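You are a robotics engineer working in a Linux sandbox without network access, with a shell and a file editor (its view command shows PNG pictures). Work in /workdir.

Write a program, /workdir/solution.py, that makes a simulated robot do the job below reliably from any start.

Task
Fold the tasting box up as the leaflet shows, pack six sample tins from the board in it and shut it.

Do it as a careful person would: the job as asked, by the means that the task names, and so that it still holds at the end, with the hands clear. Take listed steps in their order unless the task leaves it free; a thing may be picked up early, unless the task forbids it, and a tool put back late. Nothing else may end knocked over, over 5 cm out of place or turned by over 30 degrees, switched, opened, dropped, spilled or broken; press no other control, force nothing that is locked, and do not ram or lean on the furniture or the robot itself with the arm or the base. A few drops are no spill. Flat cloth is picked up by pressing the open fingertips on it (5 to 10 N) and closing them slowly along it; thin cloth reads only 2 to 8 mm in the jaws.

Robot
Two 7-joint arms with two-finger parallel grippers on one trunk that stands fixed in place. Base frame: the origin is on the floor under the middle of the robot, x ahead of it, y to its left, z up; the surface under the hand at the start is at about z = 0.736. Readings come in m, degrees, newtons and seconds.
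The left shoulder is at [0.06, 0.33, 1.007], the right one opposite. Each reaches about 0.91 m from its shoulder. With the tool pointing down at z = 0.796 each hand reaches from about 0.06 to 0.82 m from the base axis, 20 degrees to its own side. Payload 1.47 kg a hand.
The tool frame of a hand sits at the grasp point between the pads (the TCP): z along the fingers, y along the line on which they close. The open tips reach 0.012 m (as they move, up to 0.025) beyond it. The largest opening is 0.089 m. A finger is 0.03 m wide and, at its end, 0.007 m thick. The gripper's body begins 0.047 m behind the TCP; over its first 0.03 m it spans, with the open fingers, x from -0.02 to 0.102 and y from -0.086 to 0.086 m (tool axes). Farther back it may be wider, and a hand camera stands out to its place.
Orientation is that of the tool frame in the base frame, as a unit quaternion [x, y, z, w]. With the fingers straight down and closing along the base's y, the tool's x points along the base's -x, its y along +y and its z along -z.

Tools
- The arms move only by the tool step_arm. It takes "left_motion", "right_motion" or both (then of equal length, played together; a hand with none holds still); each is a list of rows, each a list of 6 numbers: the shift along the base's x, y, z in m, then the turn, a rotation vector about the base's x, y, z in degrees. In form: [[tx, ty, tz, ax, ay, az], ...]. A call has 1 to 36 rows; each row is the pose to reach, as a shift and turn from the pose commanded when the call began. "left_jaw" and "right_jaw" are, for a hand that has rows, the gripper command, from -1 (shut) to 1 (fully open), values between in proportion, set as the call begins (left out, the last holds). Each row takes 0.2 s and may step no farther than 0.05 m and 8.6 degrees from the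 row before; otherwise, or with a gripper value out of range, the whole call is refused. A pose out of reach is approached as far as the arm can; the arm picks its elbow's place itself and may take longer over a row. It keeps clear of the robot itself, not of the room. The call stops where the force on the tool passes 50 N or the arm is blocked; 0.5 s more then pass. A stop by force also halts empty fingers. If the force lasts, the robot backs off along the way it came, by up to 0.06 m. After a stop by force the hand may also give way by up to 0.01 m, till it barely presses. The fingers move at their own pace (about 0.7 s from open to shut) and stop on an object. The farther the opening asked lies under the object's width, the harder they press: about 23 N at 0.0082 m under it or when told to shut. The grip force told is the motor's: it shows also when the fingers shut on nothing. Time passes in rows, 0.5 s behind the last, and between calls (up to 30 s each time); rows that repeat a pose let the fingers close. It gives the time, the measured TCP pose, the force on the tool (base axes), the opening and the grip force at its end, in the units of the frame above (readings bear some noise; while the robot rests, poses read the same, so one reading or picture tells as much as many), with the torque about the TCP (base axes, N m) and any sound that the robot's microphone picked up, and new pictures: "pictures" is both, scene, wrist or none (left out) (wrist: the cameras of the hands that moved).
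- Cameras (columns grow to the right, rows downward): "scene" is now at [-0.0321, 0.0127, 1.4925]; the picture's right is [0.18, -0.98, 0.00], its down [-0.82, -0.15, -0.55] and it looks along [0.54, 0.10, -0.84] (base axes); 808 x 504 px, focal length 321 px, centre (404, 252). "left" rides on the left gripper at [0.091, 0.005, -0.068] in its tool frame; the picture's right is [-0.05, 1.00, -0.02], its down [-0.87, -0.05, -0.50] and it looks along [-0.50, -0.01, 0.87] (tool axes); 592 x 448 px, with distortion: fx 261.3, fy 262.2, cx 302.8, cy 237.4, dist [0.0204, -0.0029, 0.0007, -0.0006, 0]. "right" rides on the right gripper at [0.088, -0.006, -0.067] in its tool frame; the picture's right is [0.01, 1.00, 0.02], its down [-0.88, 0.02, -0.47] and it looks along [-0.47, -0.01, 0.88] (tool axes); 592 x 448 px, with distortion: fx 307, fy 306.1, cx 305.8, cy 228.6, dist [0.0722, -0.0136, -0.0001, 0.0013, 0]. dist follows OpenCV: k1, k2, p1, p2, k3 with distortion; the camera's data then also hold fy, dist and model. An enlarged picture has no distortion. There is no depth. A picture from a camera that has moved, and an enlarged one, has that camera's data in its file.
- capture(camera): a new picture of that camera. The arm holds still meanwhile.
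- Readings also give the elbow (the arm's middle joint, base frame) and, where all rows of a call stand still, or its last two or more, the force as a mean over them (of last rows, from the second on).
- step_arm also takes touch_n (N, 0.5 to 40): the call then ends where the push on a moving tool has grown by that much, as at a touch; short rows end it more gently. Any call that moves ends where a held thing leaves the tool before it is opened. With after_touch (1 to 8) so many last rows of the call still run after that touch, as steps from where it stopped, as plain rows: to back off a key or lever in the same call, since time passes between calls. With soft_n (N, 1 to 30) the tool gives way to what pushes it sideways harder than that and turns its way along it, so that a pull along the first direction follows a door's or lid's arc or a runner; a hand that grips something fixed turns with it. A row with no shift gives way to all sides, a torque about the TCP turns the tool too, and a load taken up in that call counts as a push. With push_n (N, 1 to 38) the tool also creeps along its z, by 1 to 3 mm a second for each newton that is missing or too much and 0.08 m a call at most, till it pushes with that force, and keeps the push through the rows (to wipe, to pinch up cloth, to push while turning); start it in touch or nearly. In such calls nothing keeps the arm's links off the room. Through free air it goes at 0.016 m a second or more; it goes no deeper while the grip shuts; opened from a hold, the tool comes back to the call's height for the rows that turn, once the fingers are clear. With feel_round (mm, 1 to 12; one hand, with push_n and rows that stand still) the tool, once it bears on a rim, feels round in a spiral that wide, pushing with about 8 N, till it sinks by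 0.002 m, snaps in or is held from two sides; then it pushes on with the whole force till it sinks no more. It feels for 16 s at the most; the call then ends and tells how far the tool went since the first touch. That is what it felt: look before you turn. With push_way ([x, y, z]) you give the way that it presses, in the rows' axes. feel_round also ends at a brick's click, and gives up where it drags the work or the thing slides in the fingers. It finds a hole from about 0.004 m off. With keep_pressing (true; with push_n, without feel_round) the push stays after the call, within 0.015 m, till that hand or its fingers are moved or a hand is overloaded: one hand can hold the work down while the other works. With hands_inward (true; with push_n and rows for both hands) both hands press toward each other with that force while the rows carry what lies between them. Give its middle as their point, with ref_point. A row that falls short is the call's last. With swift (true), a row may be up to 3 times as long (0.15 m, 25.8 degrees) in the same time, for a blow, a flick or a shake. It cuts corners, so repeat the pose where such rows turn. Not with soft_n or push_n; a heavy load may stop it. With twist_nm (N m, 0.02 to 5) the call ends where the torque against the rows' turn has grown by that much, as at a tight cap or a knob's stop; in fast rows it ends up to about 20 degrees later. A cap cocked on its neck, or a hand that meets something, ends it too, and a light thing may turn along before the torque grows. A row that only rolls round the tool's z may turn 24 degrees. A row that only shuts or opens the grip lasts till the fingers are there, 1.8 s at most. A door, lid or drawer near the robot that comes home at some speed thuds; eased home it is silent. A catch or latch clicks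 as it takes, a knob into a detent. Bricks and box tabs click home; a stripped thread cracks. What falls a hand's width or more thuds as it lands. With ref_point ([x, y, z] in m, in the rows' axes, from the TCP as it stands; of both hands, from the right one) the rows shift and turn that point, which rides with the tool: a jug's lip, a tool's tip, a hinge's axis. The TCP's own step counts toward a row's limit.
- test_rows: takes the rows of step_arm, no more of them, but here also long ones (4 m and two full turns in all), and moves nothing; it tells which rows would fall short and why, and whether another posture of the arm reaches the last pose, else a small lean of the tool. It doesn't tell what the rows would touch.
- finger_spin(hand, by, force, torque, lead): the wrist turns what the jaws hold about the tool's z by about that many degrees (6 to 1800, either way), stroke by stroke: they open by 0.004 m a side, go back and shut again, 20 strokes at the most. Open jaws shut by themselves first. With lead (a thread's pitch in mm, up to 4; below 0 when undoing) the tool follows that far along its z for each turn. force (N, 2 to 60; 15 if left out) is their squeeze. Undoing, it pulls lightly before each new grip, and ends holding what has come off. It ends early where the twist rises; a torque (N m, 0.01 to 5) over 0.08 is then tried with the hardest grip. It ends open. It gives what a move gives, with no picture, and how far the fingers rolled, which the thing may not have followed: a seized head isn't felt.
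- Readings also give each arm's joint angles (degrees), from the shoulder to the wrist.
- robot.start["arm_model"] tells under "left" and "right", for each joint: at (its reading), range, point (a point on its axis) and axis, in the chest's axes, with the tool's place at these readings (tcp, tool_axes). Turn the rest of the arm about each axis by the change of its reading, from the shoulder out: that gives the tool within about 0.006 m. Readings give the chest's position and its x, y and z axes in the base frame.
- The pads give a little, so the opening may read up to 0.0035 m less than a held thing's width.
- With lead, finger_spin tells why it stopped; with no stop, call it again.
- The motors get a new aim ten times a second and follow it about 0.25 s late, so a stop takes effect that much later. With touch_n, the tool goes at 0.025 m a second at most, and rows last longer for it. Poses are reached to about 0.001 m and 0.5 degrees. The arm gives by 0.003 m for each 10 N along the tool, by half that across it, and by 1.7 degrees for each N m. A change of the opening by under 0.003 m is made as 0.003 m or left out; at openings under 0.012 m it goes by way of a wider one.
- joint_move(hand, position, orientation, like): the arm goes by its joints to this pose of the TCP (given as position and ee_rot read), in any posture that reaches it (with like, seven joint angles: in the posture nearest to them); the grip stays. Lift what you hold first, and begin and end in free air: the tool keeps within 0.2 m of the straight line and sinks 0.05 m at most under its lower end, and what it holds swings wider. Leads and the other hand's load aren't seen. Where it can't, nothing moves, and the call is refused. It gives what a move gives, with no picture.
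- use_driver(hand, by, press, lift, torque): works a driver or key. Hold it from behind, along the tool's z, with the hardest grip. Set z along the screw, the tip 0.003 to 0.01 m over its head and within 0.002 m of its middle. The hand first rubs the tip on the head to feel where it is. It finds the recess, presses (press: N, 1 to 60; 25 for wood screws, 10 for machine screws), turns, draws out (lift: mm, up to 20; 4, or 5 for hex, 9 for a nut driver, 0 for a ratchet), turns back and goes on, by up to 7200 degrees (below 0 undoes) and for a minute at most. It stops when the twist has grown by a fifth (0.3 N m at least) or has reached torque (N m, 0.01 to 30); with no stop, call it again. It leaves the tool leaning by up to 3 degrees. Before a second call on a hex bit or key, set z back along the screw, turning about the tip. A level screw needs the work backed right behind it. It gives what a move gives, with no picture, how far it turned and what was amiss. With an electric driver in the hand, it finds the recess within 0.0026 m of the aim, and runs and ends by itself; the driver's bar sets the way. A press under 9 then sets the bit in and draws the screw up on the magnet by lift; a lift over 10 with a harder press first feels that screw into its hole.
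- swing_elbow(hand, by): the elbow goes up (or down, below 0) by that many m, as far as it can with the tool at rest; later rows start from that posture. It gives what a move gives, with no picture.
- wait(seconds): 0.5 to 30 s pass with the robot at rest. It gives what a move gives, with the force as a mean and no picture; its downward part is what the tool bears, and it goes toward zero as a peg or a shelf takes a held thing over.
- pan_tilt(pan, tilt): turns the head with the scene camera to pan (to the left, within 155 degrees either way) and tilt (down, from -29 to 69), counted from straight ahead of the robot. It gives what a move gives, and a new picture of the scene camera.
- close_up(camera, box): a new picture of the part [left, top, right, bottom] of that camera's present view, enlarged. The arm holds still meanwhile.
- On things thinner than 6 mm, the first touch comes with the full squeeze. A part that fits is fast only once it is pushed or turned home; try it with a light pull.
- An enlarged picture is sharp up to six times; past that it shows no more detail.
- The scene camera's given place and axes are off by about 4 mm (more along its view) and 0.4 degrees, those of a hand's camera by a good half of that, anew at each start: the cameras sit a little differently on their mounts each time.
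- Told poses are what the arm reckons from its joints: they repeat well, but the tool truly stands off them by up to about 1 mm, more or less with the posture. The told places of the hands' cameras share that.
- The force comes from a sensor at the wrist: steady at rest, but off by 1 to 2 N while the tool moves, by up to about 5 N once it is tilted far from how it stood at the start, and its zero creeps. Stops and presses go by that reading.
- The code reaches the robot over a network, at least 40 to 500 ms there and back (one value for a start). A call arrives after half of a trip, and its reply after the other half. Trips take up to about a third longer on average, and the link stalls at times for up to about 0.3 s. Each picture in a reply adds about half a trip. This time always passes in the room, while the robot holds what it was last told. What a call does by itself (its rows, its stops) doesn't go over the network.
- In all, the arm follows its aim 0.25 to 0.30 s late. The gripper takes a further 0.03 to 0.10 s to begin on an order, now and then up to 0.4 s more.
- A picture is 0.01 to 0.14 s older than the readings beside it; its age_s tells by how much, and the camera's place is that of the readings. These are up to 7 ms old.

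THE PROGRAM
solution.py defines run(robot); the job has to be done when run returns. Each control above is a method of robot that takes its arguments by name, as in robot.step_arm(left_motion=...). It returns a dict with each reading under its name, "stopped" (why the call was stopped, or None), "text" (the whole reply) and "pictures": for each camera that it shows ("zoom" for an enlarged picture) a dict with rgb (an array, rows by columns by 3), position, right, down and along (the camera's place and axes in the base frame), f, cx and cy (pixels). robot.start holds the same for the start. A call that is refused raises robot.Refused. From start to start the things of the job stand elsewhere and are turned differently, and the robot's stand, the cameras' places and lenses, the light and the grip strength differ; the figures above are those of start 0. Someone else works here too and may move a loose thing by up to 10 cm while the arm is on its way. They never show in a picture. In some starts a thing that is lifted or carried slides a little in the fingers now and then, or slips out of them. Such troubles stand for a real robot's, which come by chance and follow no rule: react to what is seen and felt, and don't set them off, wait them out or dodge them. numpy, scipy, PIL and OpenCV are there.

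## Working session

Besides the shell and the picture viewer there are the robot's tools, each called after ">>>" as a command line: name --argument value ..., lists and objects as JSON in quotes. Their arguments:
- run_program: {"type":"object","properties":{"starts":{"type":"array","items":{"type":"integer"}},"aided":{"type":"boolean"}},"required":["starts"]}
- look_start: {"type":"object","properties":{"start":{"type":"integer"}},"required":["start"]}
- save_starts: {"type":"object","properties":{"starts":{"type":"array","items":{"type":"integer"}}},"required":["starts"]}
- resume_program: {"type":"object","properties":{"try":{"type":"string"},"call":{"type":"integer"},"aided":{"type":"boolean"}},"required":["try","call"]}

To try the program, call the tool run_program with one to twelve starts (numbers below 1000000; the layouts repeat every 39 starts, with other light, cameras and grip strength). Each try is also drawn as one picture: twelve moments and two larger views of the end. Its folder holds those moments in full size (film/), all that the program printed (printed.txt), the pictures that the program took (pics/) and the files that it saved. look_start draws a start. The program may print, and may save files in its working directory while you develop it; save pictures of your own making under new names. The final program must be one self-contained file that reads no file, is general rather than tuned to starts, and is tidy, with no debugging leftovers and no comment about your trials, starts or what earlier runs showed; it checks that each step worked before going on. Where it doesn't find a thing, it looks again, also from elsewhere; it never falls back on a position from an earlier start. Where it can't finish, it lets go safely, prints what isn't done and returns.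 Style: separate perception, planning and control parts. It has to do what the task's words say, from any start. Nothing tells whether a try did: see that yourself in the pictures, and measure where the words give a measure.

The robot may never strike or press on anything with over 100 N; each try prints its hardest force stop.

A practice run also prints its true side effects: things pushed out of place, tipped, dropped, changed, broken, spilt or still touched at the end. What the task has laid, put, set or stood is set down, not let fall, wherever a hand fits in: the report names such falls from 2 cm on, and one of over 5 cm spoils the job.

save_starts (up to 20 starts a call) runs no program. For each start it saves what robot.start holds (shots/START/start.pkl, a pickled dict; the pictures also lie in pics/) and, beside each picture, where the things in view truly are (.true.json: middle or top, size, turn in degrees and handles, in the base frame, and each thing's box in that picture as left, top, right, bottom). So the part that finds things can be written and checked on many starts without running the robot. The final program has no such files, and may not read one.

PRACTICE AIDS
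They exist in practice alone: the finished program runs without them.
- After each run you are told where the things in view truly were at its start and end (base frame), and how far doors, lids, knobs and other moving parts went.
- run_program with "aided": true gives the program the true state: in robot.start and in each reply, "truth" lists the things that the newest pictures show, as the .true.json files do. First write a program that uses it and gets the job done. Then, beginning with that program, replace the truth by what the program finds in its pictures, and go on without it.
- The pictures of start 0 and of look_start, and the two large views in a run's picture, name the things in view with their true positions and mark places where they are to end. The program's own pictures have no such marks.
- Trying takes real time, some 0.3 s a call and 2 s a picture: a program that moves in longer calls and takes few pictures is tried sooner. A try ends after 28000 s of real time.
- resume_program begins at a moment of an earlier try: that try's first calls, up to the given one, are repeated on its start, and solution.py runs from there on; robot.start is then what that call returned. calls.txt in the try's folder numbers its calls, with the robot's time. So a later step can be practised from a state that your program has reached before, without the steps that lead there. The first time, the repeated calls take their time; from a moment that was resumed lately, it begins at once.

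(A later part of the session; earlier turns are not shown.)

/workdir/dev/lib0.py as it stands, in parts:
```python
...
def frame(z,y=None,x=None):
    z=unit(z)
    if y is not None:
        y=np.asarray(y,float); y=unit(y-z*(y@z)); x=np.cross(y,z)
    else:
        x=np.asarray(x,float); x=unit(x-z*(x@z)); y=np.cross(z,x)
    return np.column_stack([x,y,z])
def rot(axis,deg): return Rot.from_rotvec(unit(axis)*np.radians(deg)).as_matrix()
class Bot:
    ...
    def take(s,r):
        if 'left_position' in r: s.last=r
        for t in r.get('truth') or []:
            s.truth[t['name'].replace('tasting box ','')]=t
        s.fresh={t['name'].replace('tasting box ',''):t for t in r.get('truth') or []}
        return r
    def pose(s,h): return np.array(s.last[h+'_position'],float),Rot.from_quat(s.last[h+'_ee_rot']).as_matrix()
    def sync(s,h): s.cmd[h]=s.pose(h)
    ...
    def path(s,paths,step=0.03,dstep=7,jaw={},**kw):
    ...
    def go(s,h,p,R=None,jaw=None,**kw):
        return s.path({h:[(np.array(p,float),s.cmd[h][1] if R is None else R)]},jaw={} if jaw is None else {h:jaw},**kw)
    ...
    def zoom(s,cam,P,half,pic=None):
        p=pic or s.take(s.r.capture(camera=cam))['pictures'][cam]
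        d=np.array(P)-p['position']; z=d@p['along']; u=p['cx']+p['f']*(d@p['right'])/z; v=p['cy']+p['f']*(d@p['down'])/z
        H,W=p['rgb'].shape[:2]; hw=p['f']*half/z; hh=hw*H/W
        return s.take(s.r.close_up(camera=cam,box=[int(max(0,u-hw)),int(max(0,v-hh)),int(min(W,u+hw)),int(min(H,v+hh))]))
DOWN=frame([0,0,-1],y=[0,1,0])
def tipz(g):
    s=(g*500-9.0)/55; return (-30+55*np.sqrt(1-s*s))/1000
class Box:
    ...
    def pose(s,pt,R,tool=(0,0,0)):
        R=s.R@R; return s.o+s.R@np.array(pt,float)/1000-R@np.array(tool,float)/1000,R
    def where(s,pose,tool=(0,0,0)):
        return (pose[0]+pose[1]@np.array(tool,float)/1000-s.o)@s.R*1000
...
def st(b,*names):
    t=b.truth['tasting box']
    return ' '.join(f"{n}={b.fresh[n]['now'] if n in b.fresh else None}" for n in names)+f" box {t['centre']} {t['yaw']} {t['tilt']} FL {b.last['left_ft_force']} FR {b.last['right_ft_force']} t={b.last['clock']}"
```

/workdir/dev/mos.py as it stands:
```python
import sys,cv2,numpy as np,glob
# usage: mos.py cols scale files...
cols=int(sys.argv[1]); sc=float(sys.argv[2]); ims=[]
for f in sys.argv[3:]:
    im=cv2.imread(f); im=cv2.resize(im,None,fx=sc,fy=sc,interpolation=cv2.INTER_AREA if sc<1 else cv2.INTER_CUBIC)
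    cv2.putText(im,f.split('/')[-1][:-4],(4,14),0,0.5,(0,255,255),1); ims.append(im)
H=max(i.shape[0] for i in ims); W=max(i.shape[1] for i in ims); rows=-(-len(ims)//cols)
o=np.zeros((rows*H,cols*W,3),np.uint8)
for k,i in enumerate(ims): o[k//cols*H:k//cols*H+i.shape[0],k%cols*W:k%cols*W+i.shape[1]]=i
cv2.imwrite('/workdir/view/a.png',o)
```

>>> resume_program --try "006_start2" --call 7 --aided true

```text
start 2: the program ran to its end; ended at 34 s after 12 calls; force stops 0; side effects: taster is still touched; picture: runs/007_start2/film.png
truly, at the start (base frame, m): tasting box middle [0.552, 0.159, 0.744], turned -97.0 degrees; sample tin middle [0.529, -0.057, 0.764], turned -16.0 degrees; tasting box inside top [0.553, 0.159, 0.745], turned -97.0 degrees; sample tin middle [0.676, -0.095, 0.764], turned 92.0 degrees; sample tin middle [0.515, -0.132, 0.764], turned 132.0 degrees; sample tin middle [0.585, -0.087, 0.764], turned -33.0 degrees; sample tin middle [0.674, -0.169, 0.764], turned -41.0 degrees; sample tin middle [0.607, -0.154, 0.764], turned -102.0 degrees; tasting box wall top middle [0.432, 0.174, 0.744], turned to -0.0 degrees (shut 90.0, open 0.0); tasting box inner wall middle [0.405, 0.177, 0.744], turned to 0.0 degrees (shut 90.0, open 0.0); tasting box front wall middle [0.459, 0.17, 0.744], turned to -0.0 degrees (shut 90.0, open 0.0); tasting box right front ear middle [0.444, 0.061, 0.744], turned to -0.0 degrees (shut 90.0, open 0.0); tasting box left front ear middle [0.471, 0.28, 0.744], turned to -0.0 degrees (shut 90.0, open 0.0); tasting box right side middle [0.538, 0.049, 0.744], turned to 0.0 degrees (shut 90.0, open 0.0); tasting box left side middle [0.565, 0.269, 0.744], turned to 0.0 degrees (shut 90.0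, open 0.0); board middle [0.599, -0.129, 0.747], turned -102.0 degrees
truly, at the end (base frame, m): tasting box middle [0.553, 0.159, 0.744], turned -97.0 degrees; sample tin middle [0.529, -0.057, 0.764], turned -16.0 degrees; tasting box inside top [0.554, 0.159, 0.745], turned -97.0 degrees; sample tin middle [0.676, -0.095, 0.764], turned 92.0 degrees; sample tin middle [0.515, -0.132, 0.764], turned 132.0 degrees; sample tin middle [0.585, -0.087, 0.764], turned -33.0 degrees; sample tin middle [0.674, -0.169, 0.764], turned -41.0 degrees; sample tin middle [0.607, -0.154, 0.764], turned -102.0 degrees; tasting box right side middle [0.539, 0.049, 0.744], turned to 0.5 degrees (shut 90.0, open 0.0); tasting box left side middle [0.566, 0.269, 0.744], turned to 0.0 degrees (shut 90.0, open 0.0); tasting box back wall middle [0.645, 0.148, 0.744], turned to 0.0 degrees (shut 90.0, open 0.0); tasting box front wall middle [0.46, 0.17, 0.744], turned to 0.0 degrees (shut 90.0, open 0.0); tasting box right back ear middle [0.631, 0.038, 0.744], turned to 0.0 degrees (shut 90.0, open 0.0); tasting box right front ear middle [0.445, 0.061, 0.744], turned to 0.0 degrees (shut 90.0, open 0.0); tasting box left back ear middle [0.658, 0.257, 0.744], turned to 0.0 degrees (shut 90.0, open 0.0); tasting box left front ear middle [0.472, 0.28, 0.744], turned to 0.0 degrees (shut 90.0, open 0.0)
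truly, parts that move: tasting box wall top turns from 90 (shut) to 0 (open) degrees: -0 at the start, -0 to -0 on the way, -0 at the end; tasting box inner wall turns from 90 (shut) to 0 (open) degrees: 0 at the start, 0 to 0 on the way, 0 at the end; tasting box front wall turns from 90 (shut) to 0 (open) degrees: -0 at the start, -0 to -0 on the way, 0 at the end; tasting box right front ear turns from 90 (shut) to 0 (open) degrees: -0 at the start, -0 to -0 on the way, 0 at the end; tasting box left front ear turns from 90 (shut) to 0 (open) degrees: -0 at the start, -0 to -0 on the way, 0 at the end; tasting box right side turns from 90 (shut) to 0 (open) degrees: 0 at the start, 0 to 5.5 on the way, 0.5 at the end; tasting box left side turns from 90 (shut) to 0 (open) degrees: 0 at the start, 0 to 0 on the way, 0 at the end; tasting box right back ear turns from 90 (shut) to 0 (open) degrees: 0 at the start, 0 to 0 on the way, 0 at the end
[   0.6 -133.6    0.3] right side=-0.0 right front ear=0.0 box [0.552, 0.159, 0.744] -97.0 0 FL [-2.9, 1.2, 10.0] FR [-0.9, -2.2, 1.4] t=18.5 
[   0.7 -133.5    1.4] right side=1.3 right front ear=0.0 box [0.552, 0.159, 0.744] -97.0 0 FL [-2.8, 1.2, 10.1] FR [-0.3, -3.4, -0.4] t=20.3 
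[   0.8 -133.4    3.4] right side=3.6 right front ear=0.0 box [0.552, 0.159, 0.744] -97.0 0 FL [-2.5, 1.4, 10.0] FR [0.0, -3.1, -1.0] t=22.1 
[   0.5 -133.1    5.4] right side=5.5 right front ear=0.0 box [0.552, 0.159, 0.744] -97.0 0 FL [-2.7, 1.2, 9.8] FR [0.0, -2.2, -1.0] t=23.8 
[   0.2 -127.6    8.6] right side=0.5 right front ear=0.0 box [0.552, 0.159, 0.744] -97.0 0 FL [-2.4, 1.0, 9.9] FR [0.0, 0.3, 0.0] t=26.1 
[   0.6 -122.1   10.7] right side=0.5 right front ear=0.0 box [0.552, 0.159, 0.744] -97.0 0 FL [-2.3, 1.0, 9.8] FR [0.1, 0.1, 0.0] t=27.9 
[   0.  -116.5   12.2] right side=0.5 right front ear=0.0 box [0.552, 0.159, 0.744] -97.0 0 FL [-2.1, 1.2, 9.8] FR [0.3, -0.1, -0.3] t=29.6 
[   0.9 -111.2   14.9] right side=0.5 right front ear=0.0 box [0.553, 0.159, 0.744] -97.0 0 FL [-2.1, 0.9, 9.7] FR [-0.1, 0.2, -0.1] t=31.3 
[   0.2 -105.4   16.4] right side=0.5 right front ear=0.0 box [0.553, 0.159, 0.744] -97.0 0 FL [-2.1, 1.0, 9.8] FR [0.0, 0.3, 0.1] t=33.0
```

```bash
cd /workdir && cat > dev/e3.py <<'E'
def run(robot):
    b=Bot(robot); sc=b.take(robot.capture(camera='scene'))['pictures']['scene']; B=Box(b.truth['tasting box'])
    RR=rot(U,8)@DOWN; tr=(0,-44.5,12)
    b.go('left',*b.cmd['left'],push_n=18,keep_pressing=True,push_way=[0,0,-1])
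    def rel(d,**kw):
        b.take(robot.step_arm(right_motion=[[*(B.R@np.array(d)/1000*i/4),0,0,0] for i in range(1,5)],**kw)); print(B.where(b.pose('right'),tr),st(b,'right side'), b.last['text'].split('clock')[0])
    e=lambda a:np.array([0,-np.cos(np.radians(a)),np.sin(np.radians(a))])
    rel((0,0,0),push_n=7,push_way=list(B.R@V))
    A=[0,3,6,10,15,20,25,30,40,50]
    for a0,a1 in zip(A,A[1:]):
        rel(48.2*(e(a1)-e(a0)),push_n=7,push_way=list(-B.R@e(a1)))
        if a1 in (20,50): b.zoom('scene',B.pose((0,-100,0),DOWN)[0],0.12,sc)
    rel(e(50)*15)
    for t in (1,5,20):
        b.take(robot.wait(seconds=t)); print(st(b,'right side'))
E
cat dev/lib0.py dev/e3.py > solution.py
```

```text
(no output)
```

>>> resume_program --try "006_start2" --call 7 --aided true

```text
start 2: the program ran to its end; ended at 67 s after 18 calls; force stops 0; side effects: taster is still touched; picture: runs/008_start2/film.png
truly, at the start (base frame, m): tasting box middle [0.552, 0.159, 0.744], turned -97.0 degrees; sample tin middle [0.529, -0.057, 0.764], turned -16.0 degrees; tasting box inside top [0.553, 0.159, 0.745], turned -97.0 degrees; sample tin middle [0.676, -0.095, 0.764], turned 92.0 degrees; sample tin middle [0.515, -0.132, 0.764], turned 132.0 degrees; sample tin middle [0.585, -0.087, 0.764], turned -33.0 degrees; sample tin middle [0.674, -0.169, 0.764], turned -41.0 degrees; sample tin middle [0.607, -0.154, 0.764], turned -102.0 degrees; tasting box wall top middle [0.432, 0.174, 0.744], turned to -0.0 degrees (shut 90.0, open 0.0); tasting box inner wall middle [0.405, 0.177, 0.744], turned to 0.0 degrees (shut 90.0, open 0.0); tasting box front wall middle [0.459, 0.17, 0.744], turned to -0.0 degrees (shut 90.0, open 0.0); tasting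 box right front ear middle [0.444, 0.061, 0.744], turned to -0.0 degrees (shut 90.0, open 0.0); tasting box left front ear middle [0.471, 0.28, 0.744], turned to -0.0 degrees (shut 90.0, open 0.0); tasting box right side middle [0.538, 0.049, 0.744], turned to 0.0 degrees (shut 90.0, open 0.0); tasting box left side middle [0.565, 0.269, 0.744], turned to 0.0 degrees (shut 90.0, open 0.0); board middle [0.599, -0.129, 0.747], turned -102.0 degrees
truly, at the end (base frame, m): tasting box middle [0.554, 0.16, 0.744], turned -97.0 degrees; sample tin middle [0.529, -0.057, 0.764], turned -16.0 degrees; tasting box inside top [0.556, 0.159, 0.745], turned -97.0 degrees; sample tin middle [0.676, -0.095, 0.764], turned 92.0 degrees; sample tin middle [0.515, -0.132, 0.764], turned 132.0 degrees; sample tin middle [0.585, -0.087, 0.764], turned -33.0 degrees; sample tin middle [0.674, -0.169, 0.764], turned -41.0 degrees; sample tin middle [0.607, -0.154, 0.764], turned -102.0 degrees; tasting box right side middle [0.541, 0.052, 0.753], turned to 22.8 degrees (shut 90.0, open 0.0); tasting box left side middle [0.568, 0.269, 0.744], turned to 0.0 degrees (shut 90.0, open 0.0); tasting box back wall middle [0.647, 0.148, 0.744], turned to 0.0 degrees (shut 90.0, open 0.0); tasting box front wall middle [0.462, 0.171, 0.744], turned to 0.0 degrees (shut 90.0, open 0.0); tasting box right front ear middle [0.447, 0.063, 0.753], turned to 0.0 degrees (shut 90.0, open 0.0); tasting box right back ear middle [0.633, 0.041, 0.753], turned to 0.0 degrees (shut 90.0, open 0.0); tasting box left back ear middle [0.66, 0.258, 0.744], turned to 0.0 degrees (shut 90.0, open 0.0); tasting box left front ear middle [0.473, 0.281, 0.744], turned to 0.0 degrees (shut 90.0, open 0.0)
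truly, parts that move: tasting box wall top turns from 90 (shut) to 0 (open) degrees: -0 at the start, -0 to -0 on the way, -0 at the end; tasting box inner wall turns from 90 (shut) to 0 (open) degrees: 0 at the start, 0 to 0 on the way, 0 at the end; tasting box front wall turns from 90 (shut) to 0 (open) degrees: -0 at the start, -0 to -0 on the way, 0 at the end; tasting box right front ear turns from 90 (shut) to 0 (open) degrees: -0 at the start, -0 to -0 on the way, 0 at the end; tasting box left front ear turns from 90 (shut) to 0 (open) degrees: -0 at the start, -0 to -0 on the way, 0 at the end; tasting box right side turns from 90 (shut) to 0 (open) degrees: 0 at the start, 0 to 51.2 on the way, 22.8 at the end; tasting box left side turns from 90 (shut) to 0 (open) degrees: 0 at the start, 0 to 0 on the way, 0 at the end; tasting box right back ear turns from 90 (shut) to 0 (open) degrees: 0 at the start, 0 to 0 on the way, 0 at the end
[   1.  -133.2    0.4] right side=-0.0 box [0.553, 0.159, 0.744] -97.0 0 FL [-5.5, 3.1, 18.7] FR [-2.3, -6.9, 2.4] t=19.6 
[   1.5 -132.8    1.9] right side=1.7 box [0.553, 0.159, 0.744] -97.0 0 FL [-4.9, 3.2, 18.5] FR [-0.8, -6.5, -0.2] t=21.3 
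[   1.6 -132.5    3.5] right side=3.7 box [0.553, 0.159, 0.744] -97.0 0 FL [-4.8, 3.2, 18.3] FR [-1.1, -6.6, -0.6] t=23.1 
[   1.7 -132.     6.6] right side=7.4 box [0.553, 0.16, 0.744] -97.0 0 FL [-4.5, 3.1, 18.3] FR [-1.0, -6.5, -1.1] t=24.8 
[   2.1 -131.2   10.9] right side=12.3 box [0.553, 0.16, 0.744] -97.0 0 FL [-4.2, 3.5, 18.1] FR [-0.9, -7.8, -1.7] t=26.5 
[   2.  -130.1   14.7] right side=17.1 box [0.554, 0.16, 0.744] -97.0 0 FL [-4.2, 3.3, 18.2] FR [-0.8, -8.4, -1.6] t=28.2 
[   2.4 -128.4   18.6] right side=22.0 box [0.554, 0.16, 0.744] -97.0 0 FL [-3.8, 3.4, 17.8] FR [-1.5, -8.0, -1.1] t=30.5 
[   2.5 -126.    23.3] right side=28.3 box [0.554, 0.16, 0.744] -97.0 0 FL [-3.4, 3.4, 17.9] FR [-1.7, -8.0, 0.4] t=32.2 
[   2.7 -120.3   31.6] right side=39.7 box [0.554, 0.16, 0.744] -97.0 0 FL [-3.3, 3.5, 17.9] FR [-0.8, -7.6, 1.7] t=34.0 
[   2.5 -113.1   38.3] right side=51.2 box [0.554, 0.16, 0.744] -97.0 0 FL [-3.4, 3.5, 17.6] FR [-0.6, -6.5, 3.3] t=35.7 
[   0.2 -118.2   48.3] right side=22.8 box [0.554, 0.16, 0.744] -97.0 0 FL [-3.4, 3.4, 17.8] FR [0.0, -0.1, 0.1] t=38.0 
right side=22.8 box [0.554, 0.16, 0.744] -97.0 0 FL [-3.3, 3.3, 17.7] FR [0.0, 0.0, 0.0] t=39.9
right side=22.8 box [0.554, 0.16, 0.744] -97.0 0 FL [-2.7, 3.0, 17.7] FR [0.0, 0.0, -0.1] t=45.8
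right side=22.8 box [0.554, 0.16, 0.744] -97.0 0 FL [-2.2, 1.8, 17.2] FR [0.0, -0.1, 0.0] t=66.6
```

```bash
cd /workdir && cat runs/008_start2/calls.txt | tr '\n' ';'; python3 dev/mos.py 2 0.8 runs/008_start2/pics/*zoom.png
```

```text
1 4.0 s step_arm;2 6.5 s step_arm;3 7.7 s step_arm;4 10.5 s step_arm;5 11.6 s step_arm;6 12.8 s step_arm;7 16.2 s step_arm;8 16.6 s capture;9 17.9 s step_arm;10 19.6 s step_arm;11 21.3 s step_arm;12 23.1 s step_arm;13 24.8 s step_arm;14 26.5 s step_arm;15 28.2 s step_arm;16 28.6 s close_up;17 30.5 s step_arm;18 32.2 s step_arm;19 34.0 s step_arm;20 35.7 s step_arm;21 36.1 s close_up;22 38.0 s step_arm;23 39.9 s wait;24 45.8 s wait;25 66.6 s wait;
```

View /workdir/view/a.png

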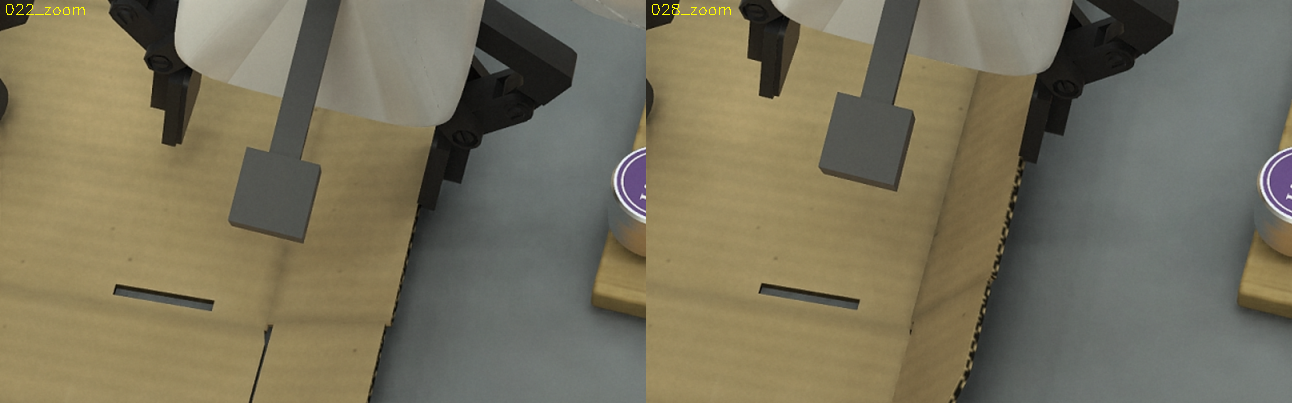

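```bash
cd /workdir && cat > dev/e3.py <<'E'
def run(robot):
    b=Bot(robot); sc=b.take(robot.capture(camera='scene'))['pictures']['scene']; B=Box(b.truth['tasting box'])
    RR=rot(U,20)@DOWN; tr=(0,6,24.2)
    e=lambda a:np.array([0,-np.cos(np.radians(a)),np.sin(np.radians(a))])
    H=np.array([0,-86.5,1.5])
    P=lambda a,r=38:B.pose(H+r*e(a)+1.5*e(a-90),RR,tr)
    b.go('right',*B.pose((0,-145,45),RR,tr),jaw=0)
    b.go('right',*B.pose((0,-145,8),RR,tr))
    b.go('right',*P(45),step=0.005)
    cur=45
    for a,dw in ((70,0),(90,0),(90,20),(90,0),(105,0),(120,0),(135,0),(150,0)):
        b.path({'right':[P(x) for x in np.linspace(cur,a,8)]}); print('at',a,st(b,'right side'))
        if dw: b.take(robot.wait(seconds=dw)); print(st(b,'right side'))
        cur=a-50 if a>90 else 40
        b.path({'right':[P(x) for x in np.linspace(a,cur,8)]}); print('  rel',st(b,'right side'))
E
cat dev/lib0.py dev/e3.py > solution.py
```

```text
(no output)
```

>>> resume_program --try "008_start2" --call 22 --aided true

```text
start 2: the program ran to its end; ended at 107 s after 21 calls; force stops 0; side effects: taster is still touched; taster right side is still touched; picture: runs/009_start2/film.png
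truly, at the start (base frame, m): tasting box middle [0.552, 0.159, 0.744], turned -97.0 degrees; sample tin middle [0.529, -0.057, 0.764], turned -16.0 degrees; tasting box inside top [0.553, 0.159, 0.745], turned -97.0 degrees; sample tin middle [0.676, -0.095, 0.764], turned 92.0 degrees; sample tin middle [0.515, -0.132, 0.764], turned 132.0 degrees; sample tin middle [0.585, -0.087, 0.764], turned -33.0 degrees; sample tin middle [0.674, -0.169, 0.764], turned -41.0 degrees; sample tin middle [0.607, -0.154, 0.764], turned -102.0 degrees; tasting box wall top middle [0.432, 0.174, 0.744], turned to -0.0 degrees (shut 90.0, open 0.0); tasting box inner wall middle [0.405, 0.177, 0.744], turned to 0.0 degrees (shut 90.0, open 0.0); tasting box front wall middle [0.459, 0.17, 0.744], turned to -0.0 degrees (shut 90.0, open 0.0); tasting box right front ear middle [0.444, 0.061, 0.744], turned to -0.0 degrees (shut 90.0, open 0.0); tasting box left front ear middle [0.471, 0.28, 0.744], turned to -0.0 degrees (shut 90.0, open 0.0); tasting box right side middle [0.538, 0.049, 0.744], turned to 0.0 degrees (shut 90.0, open 0.0); tasting box left side middle [0.565, 0.269, 0.744], turned to 0.0 degrees (shut 90.0, open 0.0); board middle [0.599, -0.129, 0.747], turned -102.0 degrees
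truly, at the end (base frame, m): tasting box middle [0.555, 0.16, 0.744], turned -97.0 degrees; sample tin middle [0.529, -0.057, 0.764], turned -16.0 degrees; tasting box inside top [0.557, 0.16, 0.745], turned -97.0 degrees; sample tin middle [0.515, -0.132, 0.764], turned 132.0 degrees; sample tin middle [0.585, -0.087, 0.764], turned -33.0 degrees; sample tin middle [0.674, -0.169, 0.764], turned -41.0 degrees; sample tin middle [0.607, -0.154, 0.764], turned -102.0 degrees; tasting box right side middle [0.545, 0.078, 0.767], turned to 99.9 degrees (shut 90.0, open 0.0); tasting box left side middle [0.568, 0.27, 0.744], turned to 0.0 degrees (shut 90.0, open 0.0); tasting box right back ear middle [0.637, 0.067, 0.767], turned to -1.1 degrees (shut 90.0, open 0.0); tasting box right front ear middle [0.451, 0.089, 0.767], turned to -1.1 degrees (shut 90.0, open 0.0); tasting box back wall middle [0.648, 0.149, 0.744], turned to 0.0 degrees (shut 90.0, open 0.0); tasting box front wall middle [0.462, 0.171, 0.744], turned to 0.0 degrees (shut 90.0, open 0.0); tasting box left back ear middle [0.66, 0.259, 0.744], turned to 0.0 degrees (shut 90.0, open 0.0); tasting box left front ear middle [0.474, 0.281, 0.744], turned to -0.0 degrees (shut 90.0, open 0.0); tasting box wall top middle [0.435, 0.174, 0.744], turned to -0.0 degrees (shut 90.0, open 0.0)
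truly, parts that move: tasting box wall top turns from 90 (shut) to 0 (open) degrees: -0 at the start, -0 to -0 on the way, -0 at the end; tasting box inner wall turns from 90 (shut) to 0 (open) degrees: 0 at the start, 0 to 0 on the way, 0 at the end; tasting box front wall turns from 90 (shut) to 0 (open) degrees: -0 at the start, -0 to -0 on the way, 0 at the end; tasting box right front ear turns from 90 (shut) to 0 (open) degrees: -0 at the start, -8.5 to -0 on the way, -1.1 at the end; tasting box left front ear turns from 90 (shut) to 0 (open) degrees: -0 at the start, -0 to -0 on the way, -0 at the end; tasting box right side turns from 90 (shut) to 0 (open) degrees: 0 at the start, 0 to 139.6 on the way, 99.9 at the end; tasting box left side turns from 90 (shut) to 0 (open) degrees: 0 at the start, 0 to 0 on the way, 0 at the end; tasting box right back ear turns from 90 (shut) to 0 (open) degrees: 0 at the start, -8.5 to 0 on the way, -1.1 at the end
at 70 right side=68.0 box [0.554, 0.16, 0.744] -97.0 0 FL [-2.7, 3.4, 17.6] FR [-1.8, -4.9, 4.3] t=48.1
  rel right side=45.3 box [0.555, 0.16, 0.744] -97.0 0 FL [-2.7, 3.1, 17.4] FR [-2.7, -6.0, 5.7] t=50.6
at 90 right side=85.7 box [0.555, 0.16, 0.744] -97.0 0 FL [-2.6, 3.2, 17.7] FR [-0.1, -3.3, 2.3] t=53.1
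  rel right side=47.0 box [0.555, 0.16, 0.744] -97.0 0 FL [-2.5, 2.9, 17.3] FR [-1.3, -4.7, 5.7] t=55.6
at 90 right side=86.5 box [0.555, 0.16, 0.744] -97.0 0 FL [-2.3, 3.1, 17.2] FR [-0.6, -3.1, 3.4] t=58.1
right side=87.1 box [0.555, 0.16, 0.744] -97.0 0 FL [-1.7, 2.9, 17.2] FR [-0.1, -2.7, 3.3] t=79.0
  rel right side=48.3 box [0.555, 0.16, 0.744] -97.0 0 FL [-1.6, 3.0, 16.9] FR [-2.4, -5.0, 7.4] t=81.5
at 90 right side=86.8 box [0.555, 0.16, 0.744] -97.0 0 FL [-1.5, 2.8, 16.9] FR [-0.1, -3.1, 2.9] t=84.0
  rel right side=47.8 box [0.555, 0.16, 0.744] -97.0 0 FL [-1.1, 2.8, 16.9] FR [-3.1, -5.9, 7.9] t=86.6
at 105 right side=101.3 box [0.555, 0.16, 0.744] -97.0 0 FL [-1.2, 2.7, 17.1] FR [-0.2, -2.5, 3.0] t=89.1
  rel right side=62.5 box [0.555, 0.16, 0.744] -97.0 0 FL [-1.3, 2.9, 16.9] FR [-1.2, -2.2, 5.0] t=91.6
at 120 right side=115.3 box [0.555, 0.16, 0.744] -97.0 0 FL [-1.4, 2.8, 17.0] FR [0.0, -1.9, 3.1] t=94.1
  rel right side=77.1 box [0.555, 0.16, 0.744] -97.0 0 FL [-1.3, 3.0, 16.9] FR [-1.0, -0.9, 3.0] t=96.7
at 135 right side=131.6 box [0.555, 0.16, 0.744] -97.0 0 FL [-0.9, 2.9, 16.5] FR [-1.2, -1.7, 2.1] t=99.2
  rel right side=89.4 box [0.555, 0.16, 0.744] -97.0 0 FL [-0.8, 2.6, 16.4] FR [-0.2, -0.6, -0.5] t=101.7
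at 150 right side=139.6 box [0.555, 0.16, 0.744] -97.0 0 FL [-0.8, 2.7, 16.7] FR [-3.9, -7.2, 7.7] t=104.2
  rel right side=99.9 box [0.555, 0.16, 0.744] -97.0 0 FL [-0.9, 2.3, 18.3] FR [-0.8, -0.3, 0.9] t=106.7
```

```bash
cd /workdir
cat >> dev/lib0.py <<'E'
def rad(a): return np.radians(a)
def lean(y,toward=None,deg=0):
    R=frame(-Z,y=y)
    return R if not deg else rot(np.cross(Z,toward),deg)@R
def finger_pts(g):
    zt=tipz(g)*1000; h=g*500; P=[]
    for s in(1,-1):
        for x in(1,-1):
            for d in np.arange(0,39,2.):
                P+=[(15*x,s*h,zt-d),(15*x,s*(h+6),zt-d)]
                if d>=8: P.append((8*x,s*(h+12.7),zt-d))
    return np.array(P)
def lowest(R,g):
    P=finger_pts(g); z=(P@R.T)[:,2]; return P[z<z.min()+0.3].mean(0)
class Ex:
    def __init__(s,robot):
        s.robot=robot; s.b=Bot(robot); s.sc=s.b.take(robot.capture(camera='scene'))['pictures']['scene']
        s.z0=s.b.truth['tasting box']['foot_top_z'][0]; s.loc()
    def loc(s):
        T=s.b.truth; s.B=Box(T['tasting box']); s.B.o[2]=s.z0
    def log(s,tag,*n): print(tag,st(s.b,*n))
    def shot(s,pt=(0,0,20),half=0.16): s.b.zoom('scene',s.B.pose(pt,DOWN)[0],half,s.sc)
    def up(s,h,z=90,jaw=None):
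        p,R=s.b.cmd[h]; s.b.go(h,[p[0],p[1],max(p[2],s.z0+z/1000)],jaw=jaw)
    def over(s,h,pt,R,tool,g,z=75):
        s.up(h,z+25); s.b.go(h,*s.B.pose((pt[0],pt[1],max(z,pt[2])),R,tool),jaw=g); s.b.go(h,*s.B.pose(pt,R,tool))
    def hold(s,h,uv,R,g=0,N=16):
        b,B=s.b,s.B; t=lowest(R,g); s.over(h,(*uv,9),R,t,g)
        b.go(h,*B.pose((*uv,-3),R,t),touch_n=3,step=0.003)
        b.path({h:[b.cmd[h]]*5},push_n=N,soft_n=1,keep_pressing=True,push_way=[0,0,-1]); b.sync(h); s.log('hold %s'%B.where(b.pose(h),t))
    def hook_tool(s,R,out,g): return np.array([0,np.sign(R[:,1]@out)*g*500,tipz(g)*1000])
    def edge_lift(s,h,H,out,L,R,g=0.03,top=50,N=7,name=(),dive=0):
        b,B=s.b,s.B; H=np.array(H,float); t=s.hook_tool(R,out,g); e=lambda a:out*np.cos(rad(a))+Z*np.sin(rad(a))
        p=H+out*(L+6); p[2]=8; s.over(h,p,R,t,g); p[2]=-5
        b.go(h,*B.pose(p,R,t),touch_n=3,step=0.003); p[2]=B.where(b.pose(h),t)[2]+0.4; b.go(h,*B.pose(p,R,t))
        b.go(h,*B.pose(p-out*12,R,t),touch_n=3,step=0.002); w=B.where(b.pose(h),t); print('edge',w,(w-H)@out-L)
        def rel(ds,a): 
            b.take(s.robot.step_arm(**{h+'_motion':[[*(B.R@d/1000),0,0,0] for d in ds]},push_n=N,push_way=list(-B.R@e(a-dive)))); b.sync(h); s.log('lift %s'%B.where(b.pose(h),t),*name)
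        rel([0*Z]*2,0)
        for a0,a1 in ((0,top*0.3),(top*0.3,top*0.65),(top*0.65,top)):
            rel([L*(e(a)-e(a0)) for a in np.linspace(a0,a1,7)[1:]],(a0+a1)/2)
        b.go(h,b.cmd[h][0]+B.R@(out*0.02+Z*0.003)); s.log('rest',*name)
    def push_over(s,h,H,out,L,R,a0,a1,g=0.03,name=(),d0=16,d1=9):
        b,B=s.b,s.B; H=np.array(H,float); t=s.hook_tool(R,out,g); e=lambda a:out*np.cos(rad(a))+Z*np.sin(rad(a))
        ap=np.degrees(np.arctan2(-R[2,2],-R[:,2]@out))
        def P(a): return H+L*e(a)+1.5*e(a-90)-np.interp(a,[a0,70],[d0,d1])*e(max(a,ap))
        p=P(a0)+out*8
        b.path({h:[B.pose([p[0],p[1],B.where(b.cmd[h],t)[2]],R,t),B.pose(p,R,t)]})
        b.path({h:[B.pose(P(a),R,t) for a in np.linspace(a0,a1,18)]}); s.log('over',*name)
        b.path({h:[B.pose(P(a),R,t) for a in np.linspace(a1,a1-60,6)]+[B.pose(P(a1-60)+Z*25,R,t)]}); s.log('rest',*name)
    def ear(s,h,su,sv,R,a1=135,r=42,name=()):
        b,B=s.b,s.B; H=np.array([su*65.5,sv*86.5,0]); e=lambda a:su*U*np.cos(rad(a))-sv*V*np.sin(rad(a))
        t=np.array([0,0,24.2]); Q=(finger_pts(0)-t)@R.T; zt=22; Q=Q[Q[:,2]<46-zt]
        def P(a):
            n=e(a+90); return H+r*e(a)-n*(1.5+(Q@n).max())+Z*zt
        s.over(h,P(0)+sv*V*14,R,t,0)
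        b.path({h:[B.pose(P(a),R,t) for a in np.linspace(0,a1,18)]}); s.log('ear',*name)
        b.path({h:[B.pose(P(a),R,t) for a in np.linspace(a1,a1-60,6)]+[B.pose(P(a1-60)+Z*45,R,t)]}); s.log('rest',*name)
E
cat > dev/e4.py <<'E'
def run(robot):
    x=Ex(robot)
    def side(h,sv):
        n=(h+' side',); R=lean(V,sv*V,12)
        x.edge_lift(h,(0,sv*86.5,1.5),sv*V,48.2,R,name=n)
        x.push_over(h,(0,sv*86.5,1.5),sv*V,48.2,R,23,134,name=n)
    def ears(h,sv):
        for su,n in((-1,' front ear'),(1,' back ear')):
            x.ear(h,su,sv,lean(V,sv*V,15),name=(h+' side',h+n))
    x.hold('left',(0,45),lean(V,V,25))
    side('right',-1)
    x.hold('right',(0,-35),lean(V,-V,25)); x.loc()
    side('left',1); x.loc()
    ears('left',1); x.shot()
    x.hold('left',(0,35),lean(V,V,25)); x.loc()
    ears('right',-1); x.shot()
E
cat dev/lib0.py dev/e4.py > solution.py
```

```text
(no output)
```

>>> run_program --starts '[2]' --aided true

```text
start 2: the program ran to its end; ended at 131 s after 66 calls; force stops 1, the hardest at 88 N; side effects: taster is still touched; picture: runs/010_start2/film.png
truly, at the start (base frame, m): tasting box middle [0.552, 0.159, 0.744], turned -97.0 degrees; sample tin middle [0.529, -0.057, 0.764], turned -16.0 degrees; tasting box inside top [0.553, 0.159, 0.745], turned -97.0 degrees; sample tin middle [0.676, -0.095, 0.764], turned 92.0 degrees; sample tin middle [0.515, -0.132, 0.764], turned 132.0 degrees; sample tin middle [0.585, -0.087, 0.764], turned -33.0 degrees; sample tin middle [0.674, -0.169, 0.764], turned -41.0 degrees; sample tin middle [0.607, -0.154, 0.764], turned -102.0 degrees; tasting box wall top middle [0.432, 0.174, 0.744], turned to -0.0 degrees (shut 90.0, open 0.0); tasting box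 inner wall middle [0.405, 0.177, 0.744], turned to 0.0 degrees (shut 90.0, open 0.0); tasting box front wall middle [0.459, 0.17, 0.744], turned to -0.0 degrees (shut 90.0, open 0.0); tasting box right front ear middle [0.444, 0.061, 0.744], turned to -0.0 degrees (shut 90.0, open 0.0); tasting box left front ear middle [0.471, 0.28, 0.744], turned to -0.0 degrees (shut 90.0, open 0.0); tasting box right side middle [0.538, 0.049, 0.744], turned to 0.0 degrees (shut 90.0, open 0.0); tasting box left side middle [0.565, 0.269, 0.744], turned to 0.0 degrees (shut 90.0, open 0.0); board middle [0.599, -0.129, 0.747], turned -102.0 degrees
truly, at the end (base frame, m): tasting box middle [0.57, 0.18, 0.744], turned -104.0 degrees; sample tin middle [0.529, -0.057, 0.764], turned -16.0 degrees; tasting box inside top [0.572, 0.179, 0.745], turned -104.0 degrees; sample tin middle [0.676, -0.095, 0.764], turned 92.0 degrees; sample tin middle [0.515, -0.132, 0.764], turned 132.0 degrees; sample tin middle [0.585, -0.087, 0.764], turned -33.0 degrees; sample tin middle [0.674, -0.169, 0.764], turned -41.0 degrees; sample tin middle [0.607, -0.154, 0.764], turned -102.0 degrees; tasting box right back ear middle [0.623, 0.094, 0.775], turned to 76.4 degrees (shut 90.0, open 0.0); tasting box front wall middle [0.48, 0.203, 0.744], turned to 0.0 degrees (shut 90.0, open 0.0); tasting box left side middle [0.597, 0.287, 0.744], turned to 0.1 degrees (shut 90.0, open 0.0); tasting box wall top middle [0.453, 0.209, 0.744], turned to -0.0 degrees (shut 90.0, open 0.0); tasting box back wall middle [0.66, 0.157, 0.744], turned to 0.0 degrees (shut 90.0, open 0.0); tasting box right side middle [0.547, 0.088, 0.766], turned to 70.6 degrees (shut 90.0, open 0.0); tasting box left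 front ear middle [0.505, 0.31, 0.744], turned to 1.1 degrees (shut 90.0, open 0.0); tasting box right lid wing middle [0.724, 0.037, 0.744], turned to 0.0 degrees (shut 90.0, open 0.0)
truly, parts that move: tasting box wall top turns from 90 (shut) to 0 (open) degrees: -0 at the start, -0 to -0 on the way, -0 at the end; tasting box inner wall turns from 90 (shut) to 0 (open) degrees: 0 at the start, 0 to 0.9 on the way, 0.9 at the end; tasting box front wall turns from 90 (shut) to 0 (open) degrees: -0 at the start, -0 to 0.6 on the way, 0 at the end; tasting box right front ear turns from 90 (shut) to 0 (open) degrees: -0 at the start, -1.8 to 1.3 on the way, 0.5 at the end; tasting box left front ear turns from 90 (shut) to 0 (open) degrees: -0 at the start, -0 to 1.1 on the way, 1.1 at the end; tasting box right side turns from 90 (shut) to 0 (open) degrees: 0 at the start, 0 to 134.6 on the way, 70.6 at the end; tasting box left side turns from 90 (shut) to 0 (open) degrees: 0 at the start, 0 to 0.1 on the way, 0.1 at the end; tasting box back wall turns from 90 (shut) to 0 (open) degrees: -0 at the start, -0 to -0 on the way, 0 at the end
eft hand): touch
  > stopped in row 6 (left hand): touch
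edge [  0.6 132.8   3.1] -1.9118680712921758
lift [  1.1 129.4   3.8] left side=-0.0 box [0.553, 0.16, 0.744] -97.0 0 FL [0.1, 3.0, 4.8] FR [-2.7, -1.6, 16.0] t=56.3
lift [  0.1 111.9  12. ] left side=-0.0 box [0.553, 0.16, 0.744] -97.0 0 FL [0.4, -0.8, -0.2] FR [-2.7, -1.4, 15.9] t=58.4
lift [ 0.4 89.3 18. ] left side=-0.0 box [0.553, 0.16, 0.744] -97.0 0 FL [0.3, -0.2, 0.2] FR [-2.6, -1.4, 15.8] t=60.5
lift [-0.  65.6 17.3] left side=-0.0 box [0.553, 0.16, 0.744] -97.0 0 FL [0.0, -0.3, -0.8] FR [-2.6, -1.4, 15.9] t=62.6
rest left side=-0.0 box [0.553, 0.16, 0.744] -97.0 0 FL [0.3, -0.3, -0.7] FR [-2.3, -1.0, 15.6] t=63.9
over left side=-0.0 box [0.553, 0.16, 0.744] -97.0 0 FL [-0.1, -0.1, 0.1] FR [-0.6, 0.5, 15.0] t=70.0
rest left side=-0.0 box [0.553, 0.16, 0.744] -97.0 0 FL [0.3, 0.0, 0.0] FR [-0.5, 0.4, 14.9] t=72.3
ear left side=0.0 left front ear=0.0 box [0.553, 0.16, 0.744] -97.0 0 FL [0.2, -0.6, 0.2] FR [-1.7, -0.3, 16.8] t=81.2
rest left side=None left front ear=0.0 box [0.553, 0.16, 0.744] -97.0 0 FL [0.1, -0.6, -0.1] FR [-1.1, -0.2, 16.1] t=83.7
ear left side=0.0 left back ear=0.0 box [0.553, 0.16, 0.744] -97.0 0 FL [0.1, 0.1, -0.3] FR [-1.2, -0.3, 16.3] t=93.3
rest left side=None left back ear=0.0 box [0.553, 0.16, 0.744] -97.0 0 FL [0.7, 0.3, -0.1] FR [-0.9, 0.1, 16.1] t=95.9
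  > stopped in row 4 (left hand): touch
hold [ 1.1 35.4  1.1]  box [0.553, 0.16, 0.744] -97.0 0 FL [-0.6, -0.4, 13.4] FR [-0.5, 0.2, 15.8] t=105.4
  > stops so far: 1, the hardest at 88 N | stopped in row 2 (right hand): the force on the tool passed its limit at 88 N (the readings are from after the stop); the commanded pose is now the measured one
  > stops so far: 1, the hardest at 88 N
ear right side=134.6 right front ear=-1.8 box [0.574, 0.18, 0.744] -101.0 0 FL [1.6, 1.1, 3.9] FR [-2.1, -1.6, 2.3] t=115.3
  > stops so far: 1, the hardest at 88 N
rest right side=75.4 right front ear=0.5 box [0.573, 0.181, 0.744] -102.0 0 FL [-0.2, 1.9, 4.5] FR [-0.1, -0.1, -0.2] t=117.9
  > stops so far: 1, the hardest at 88 N
  > stops so far: 1, the hardest at 88 N
  > stops so far: 1, the hardest at 88 N
  > stops so far: 1, the hardest at 88 N
ear right side=71.4 right back ear=147.2 box [0.57, 0.18, 0.744] -104.0 0 FL [-1.5, 0.7, 4.6] FR [0.7, 0.1, -0.1] t=127.4
  > stops so far: 1, the hardest at 88 N
rest right side=70.6 right back ear=76.5 box [0.57, 0.18, 0.744] -104.0 0 FL [-1.2, 0.6, 4.6] FR [-0.5, 0.2, 0.1] t=130.0
```

```bash
cd /workdir && head -22 runs/010_start2/printed.txt; cat runs/010_start2/calls.txt | sed 's/ s step_arm//' | tr '\n' ';'
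```

```text
  > stopped in row 4 (left hand): touch
hold [ 0.6 45.2  1.1]  box [0.552, 0.159, 0.744] -97.0 0 FL [-0.3, 0.0, 14.2] FR [-0.3, 0.2, 0.0] t=9.7
  > stopped in row 5 (right hand): touch
  > stopped in row 6 (right hand): touch
edge [   0.  -133.7    0.9] -0.9630244642186625
lift [   0.2 -133.     0.8] right side=0.0 box [0.552, 0.159, 0.744] -97.0 0 FL [-0.8, 0.3, 15.9] FR [-2.4, -5.8, 2.4] t=21.9
lift [   0.5 -131.4   10.8] right side=12.0 box [0.552, 0.159, 0.744] -97.0 0 FL [-0.8, 0.6, 16.1] FR [-1.3, -6.9, -1.7] t=24.0
lift [   1.4 -125.1   24.1] right side=29.1 box [0.553, 0.16, 0.744] -97.0 0 FL [-0.5, 1.4, 15.8] FR [-1.9, -7.8, 0.1] t=26.1
lift [   1.4 -113.3   38.1] right side=50.4 box [0.553, 0.16, 0.744] -97.0 0 FL [-0.7, 1.5, 15.9] FR [-0.9, -5.9, 2.4] t=28.3
rest right side=21.3 box [0.553, 0.16, 0.744] -97.0 0 FL [-0.5, 1.3, 16.1] FR [0.0, 0.1, -0.1] t=29.6
over right side=133.3 box [0.553, 0.16, 0.744] -97.0 0 FL [-0.3, 1.2, 16.0] FR [-0.9, -2.3, 1.5] t=35.6
rest right side=68.8 box [0.553, 0.16, 0.744] -97.0 0 FL [-0.3, 1.5, 16.2] FR [-0.3, 0.0, -0.2] t=38.0
  > stopped in row 4 (right hand): touch
hold [ -1.5 -30.2   0.4]  box [0.553, 0.16, 0.744] -97.0 0 FL [0.2, 1.1, 15.5] FR [-2.0, -0.9, 14.5] t=45.9
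  > stopped in row 2 (left hand): touch
  > stopped in row 6 (left hand): touch
edge [  0.6 132.8   3.1] -1.9118680712921758
lift [  1.1 129.4   3.8] left side=-0.0 box [0.553, 0.16, 0.744] -97.0 0 FL [0.1, 3.0, 4.8] FR [-2.7, -1.6, 16.0] t=56.3
lift [  0.1 111.9  12. ] left side=-0.0 box [0.553, 0.16, 0.744] -97.0 0 FL [0.4, -0.8, -0.2] FR [-2.7, -1.4, 15.9] t=58.4
lift [ 0.4 89.3 18. ] left side=-0.0 box [0.553, 0.16, 0.744] -97.0 0 FL [0.3, -0.2, 0.2] FR [-2.6, -1.4, 15.8] t=60.5
lift [-0.  65.6 17.3] left side=-0.0 box [0.553, 0.16, 0.744] -97.0 0 FL [0.0, -0.3, -0.8] FR [-2.6, -1.4, 15.9] t=62.6
rest left side=-0.0 box [0.553, 0.16, 0.744] -97.0 0 FL [0.3, -0.3, -0.7] FR [-2.3, -1.0, 15.6] t=63.9
1 0.2 s capture;2 1.6;3 4.5;4 6.0;5 7.8;6 9.7;7 10.8;8 13.9;9 15.5;10 17.3;11 18.5;12 20.6;13 21.9;14 24.0;15 26.1;16 28.3;17 29.6;18 31.1;19 35.6;20 38.0;21 39.2;22 40.5;23 42.2;24 43.9;25 45.9;26 47.4;27 49.0;28 50.6;29 51.8;30 52.9;31 54.9;32 56.3;33 58.4;34 60.5;35 62.6;36 63.9;37 65.5;38 70.0;39 72.3;40 73.4;41 75.3;42 76.7;43 81.2;44 83.7;45 84.8;46 87.5;47 88.8;48 93.3;49 95.9;50 96.3 s close_up;51 97.6;52 100.1;53 101.8;54 103.5;55 105.4;56 107.1;57 109.0;58 110.8;59 115.3;60 117.9;61 119.1;62 121.6;63 122.9;64 127.4;65 130.0;66 130.4 s close_up;
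```

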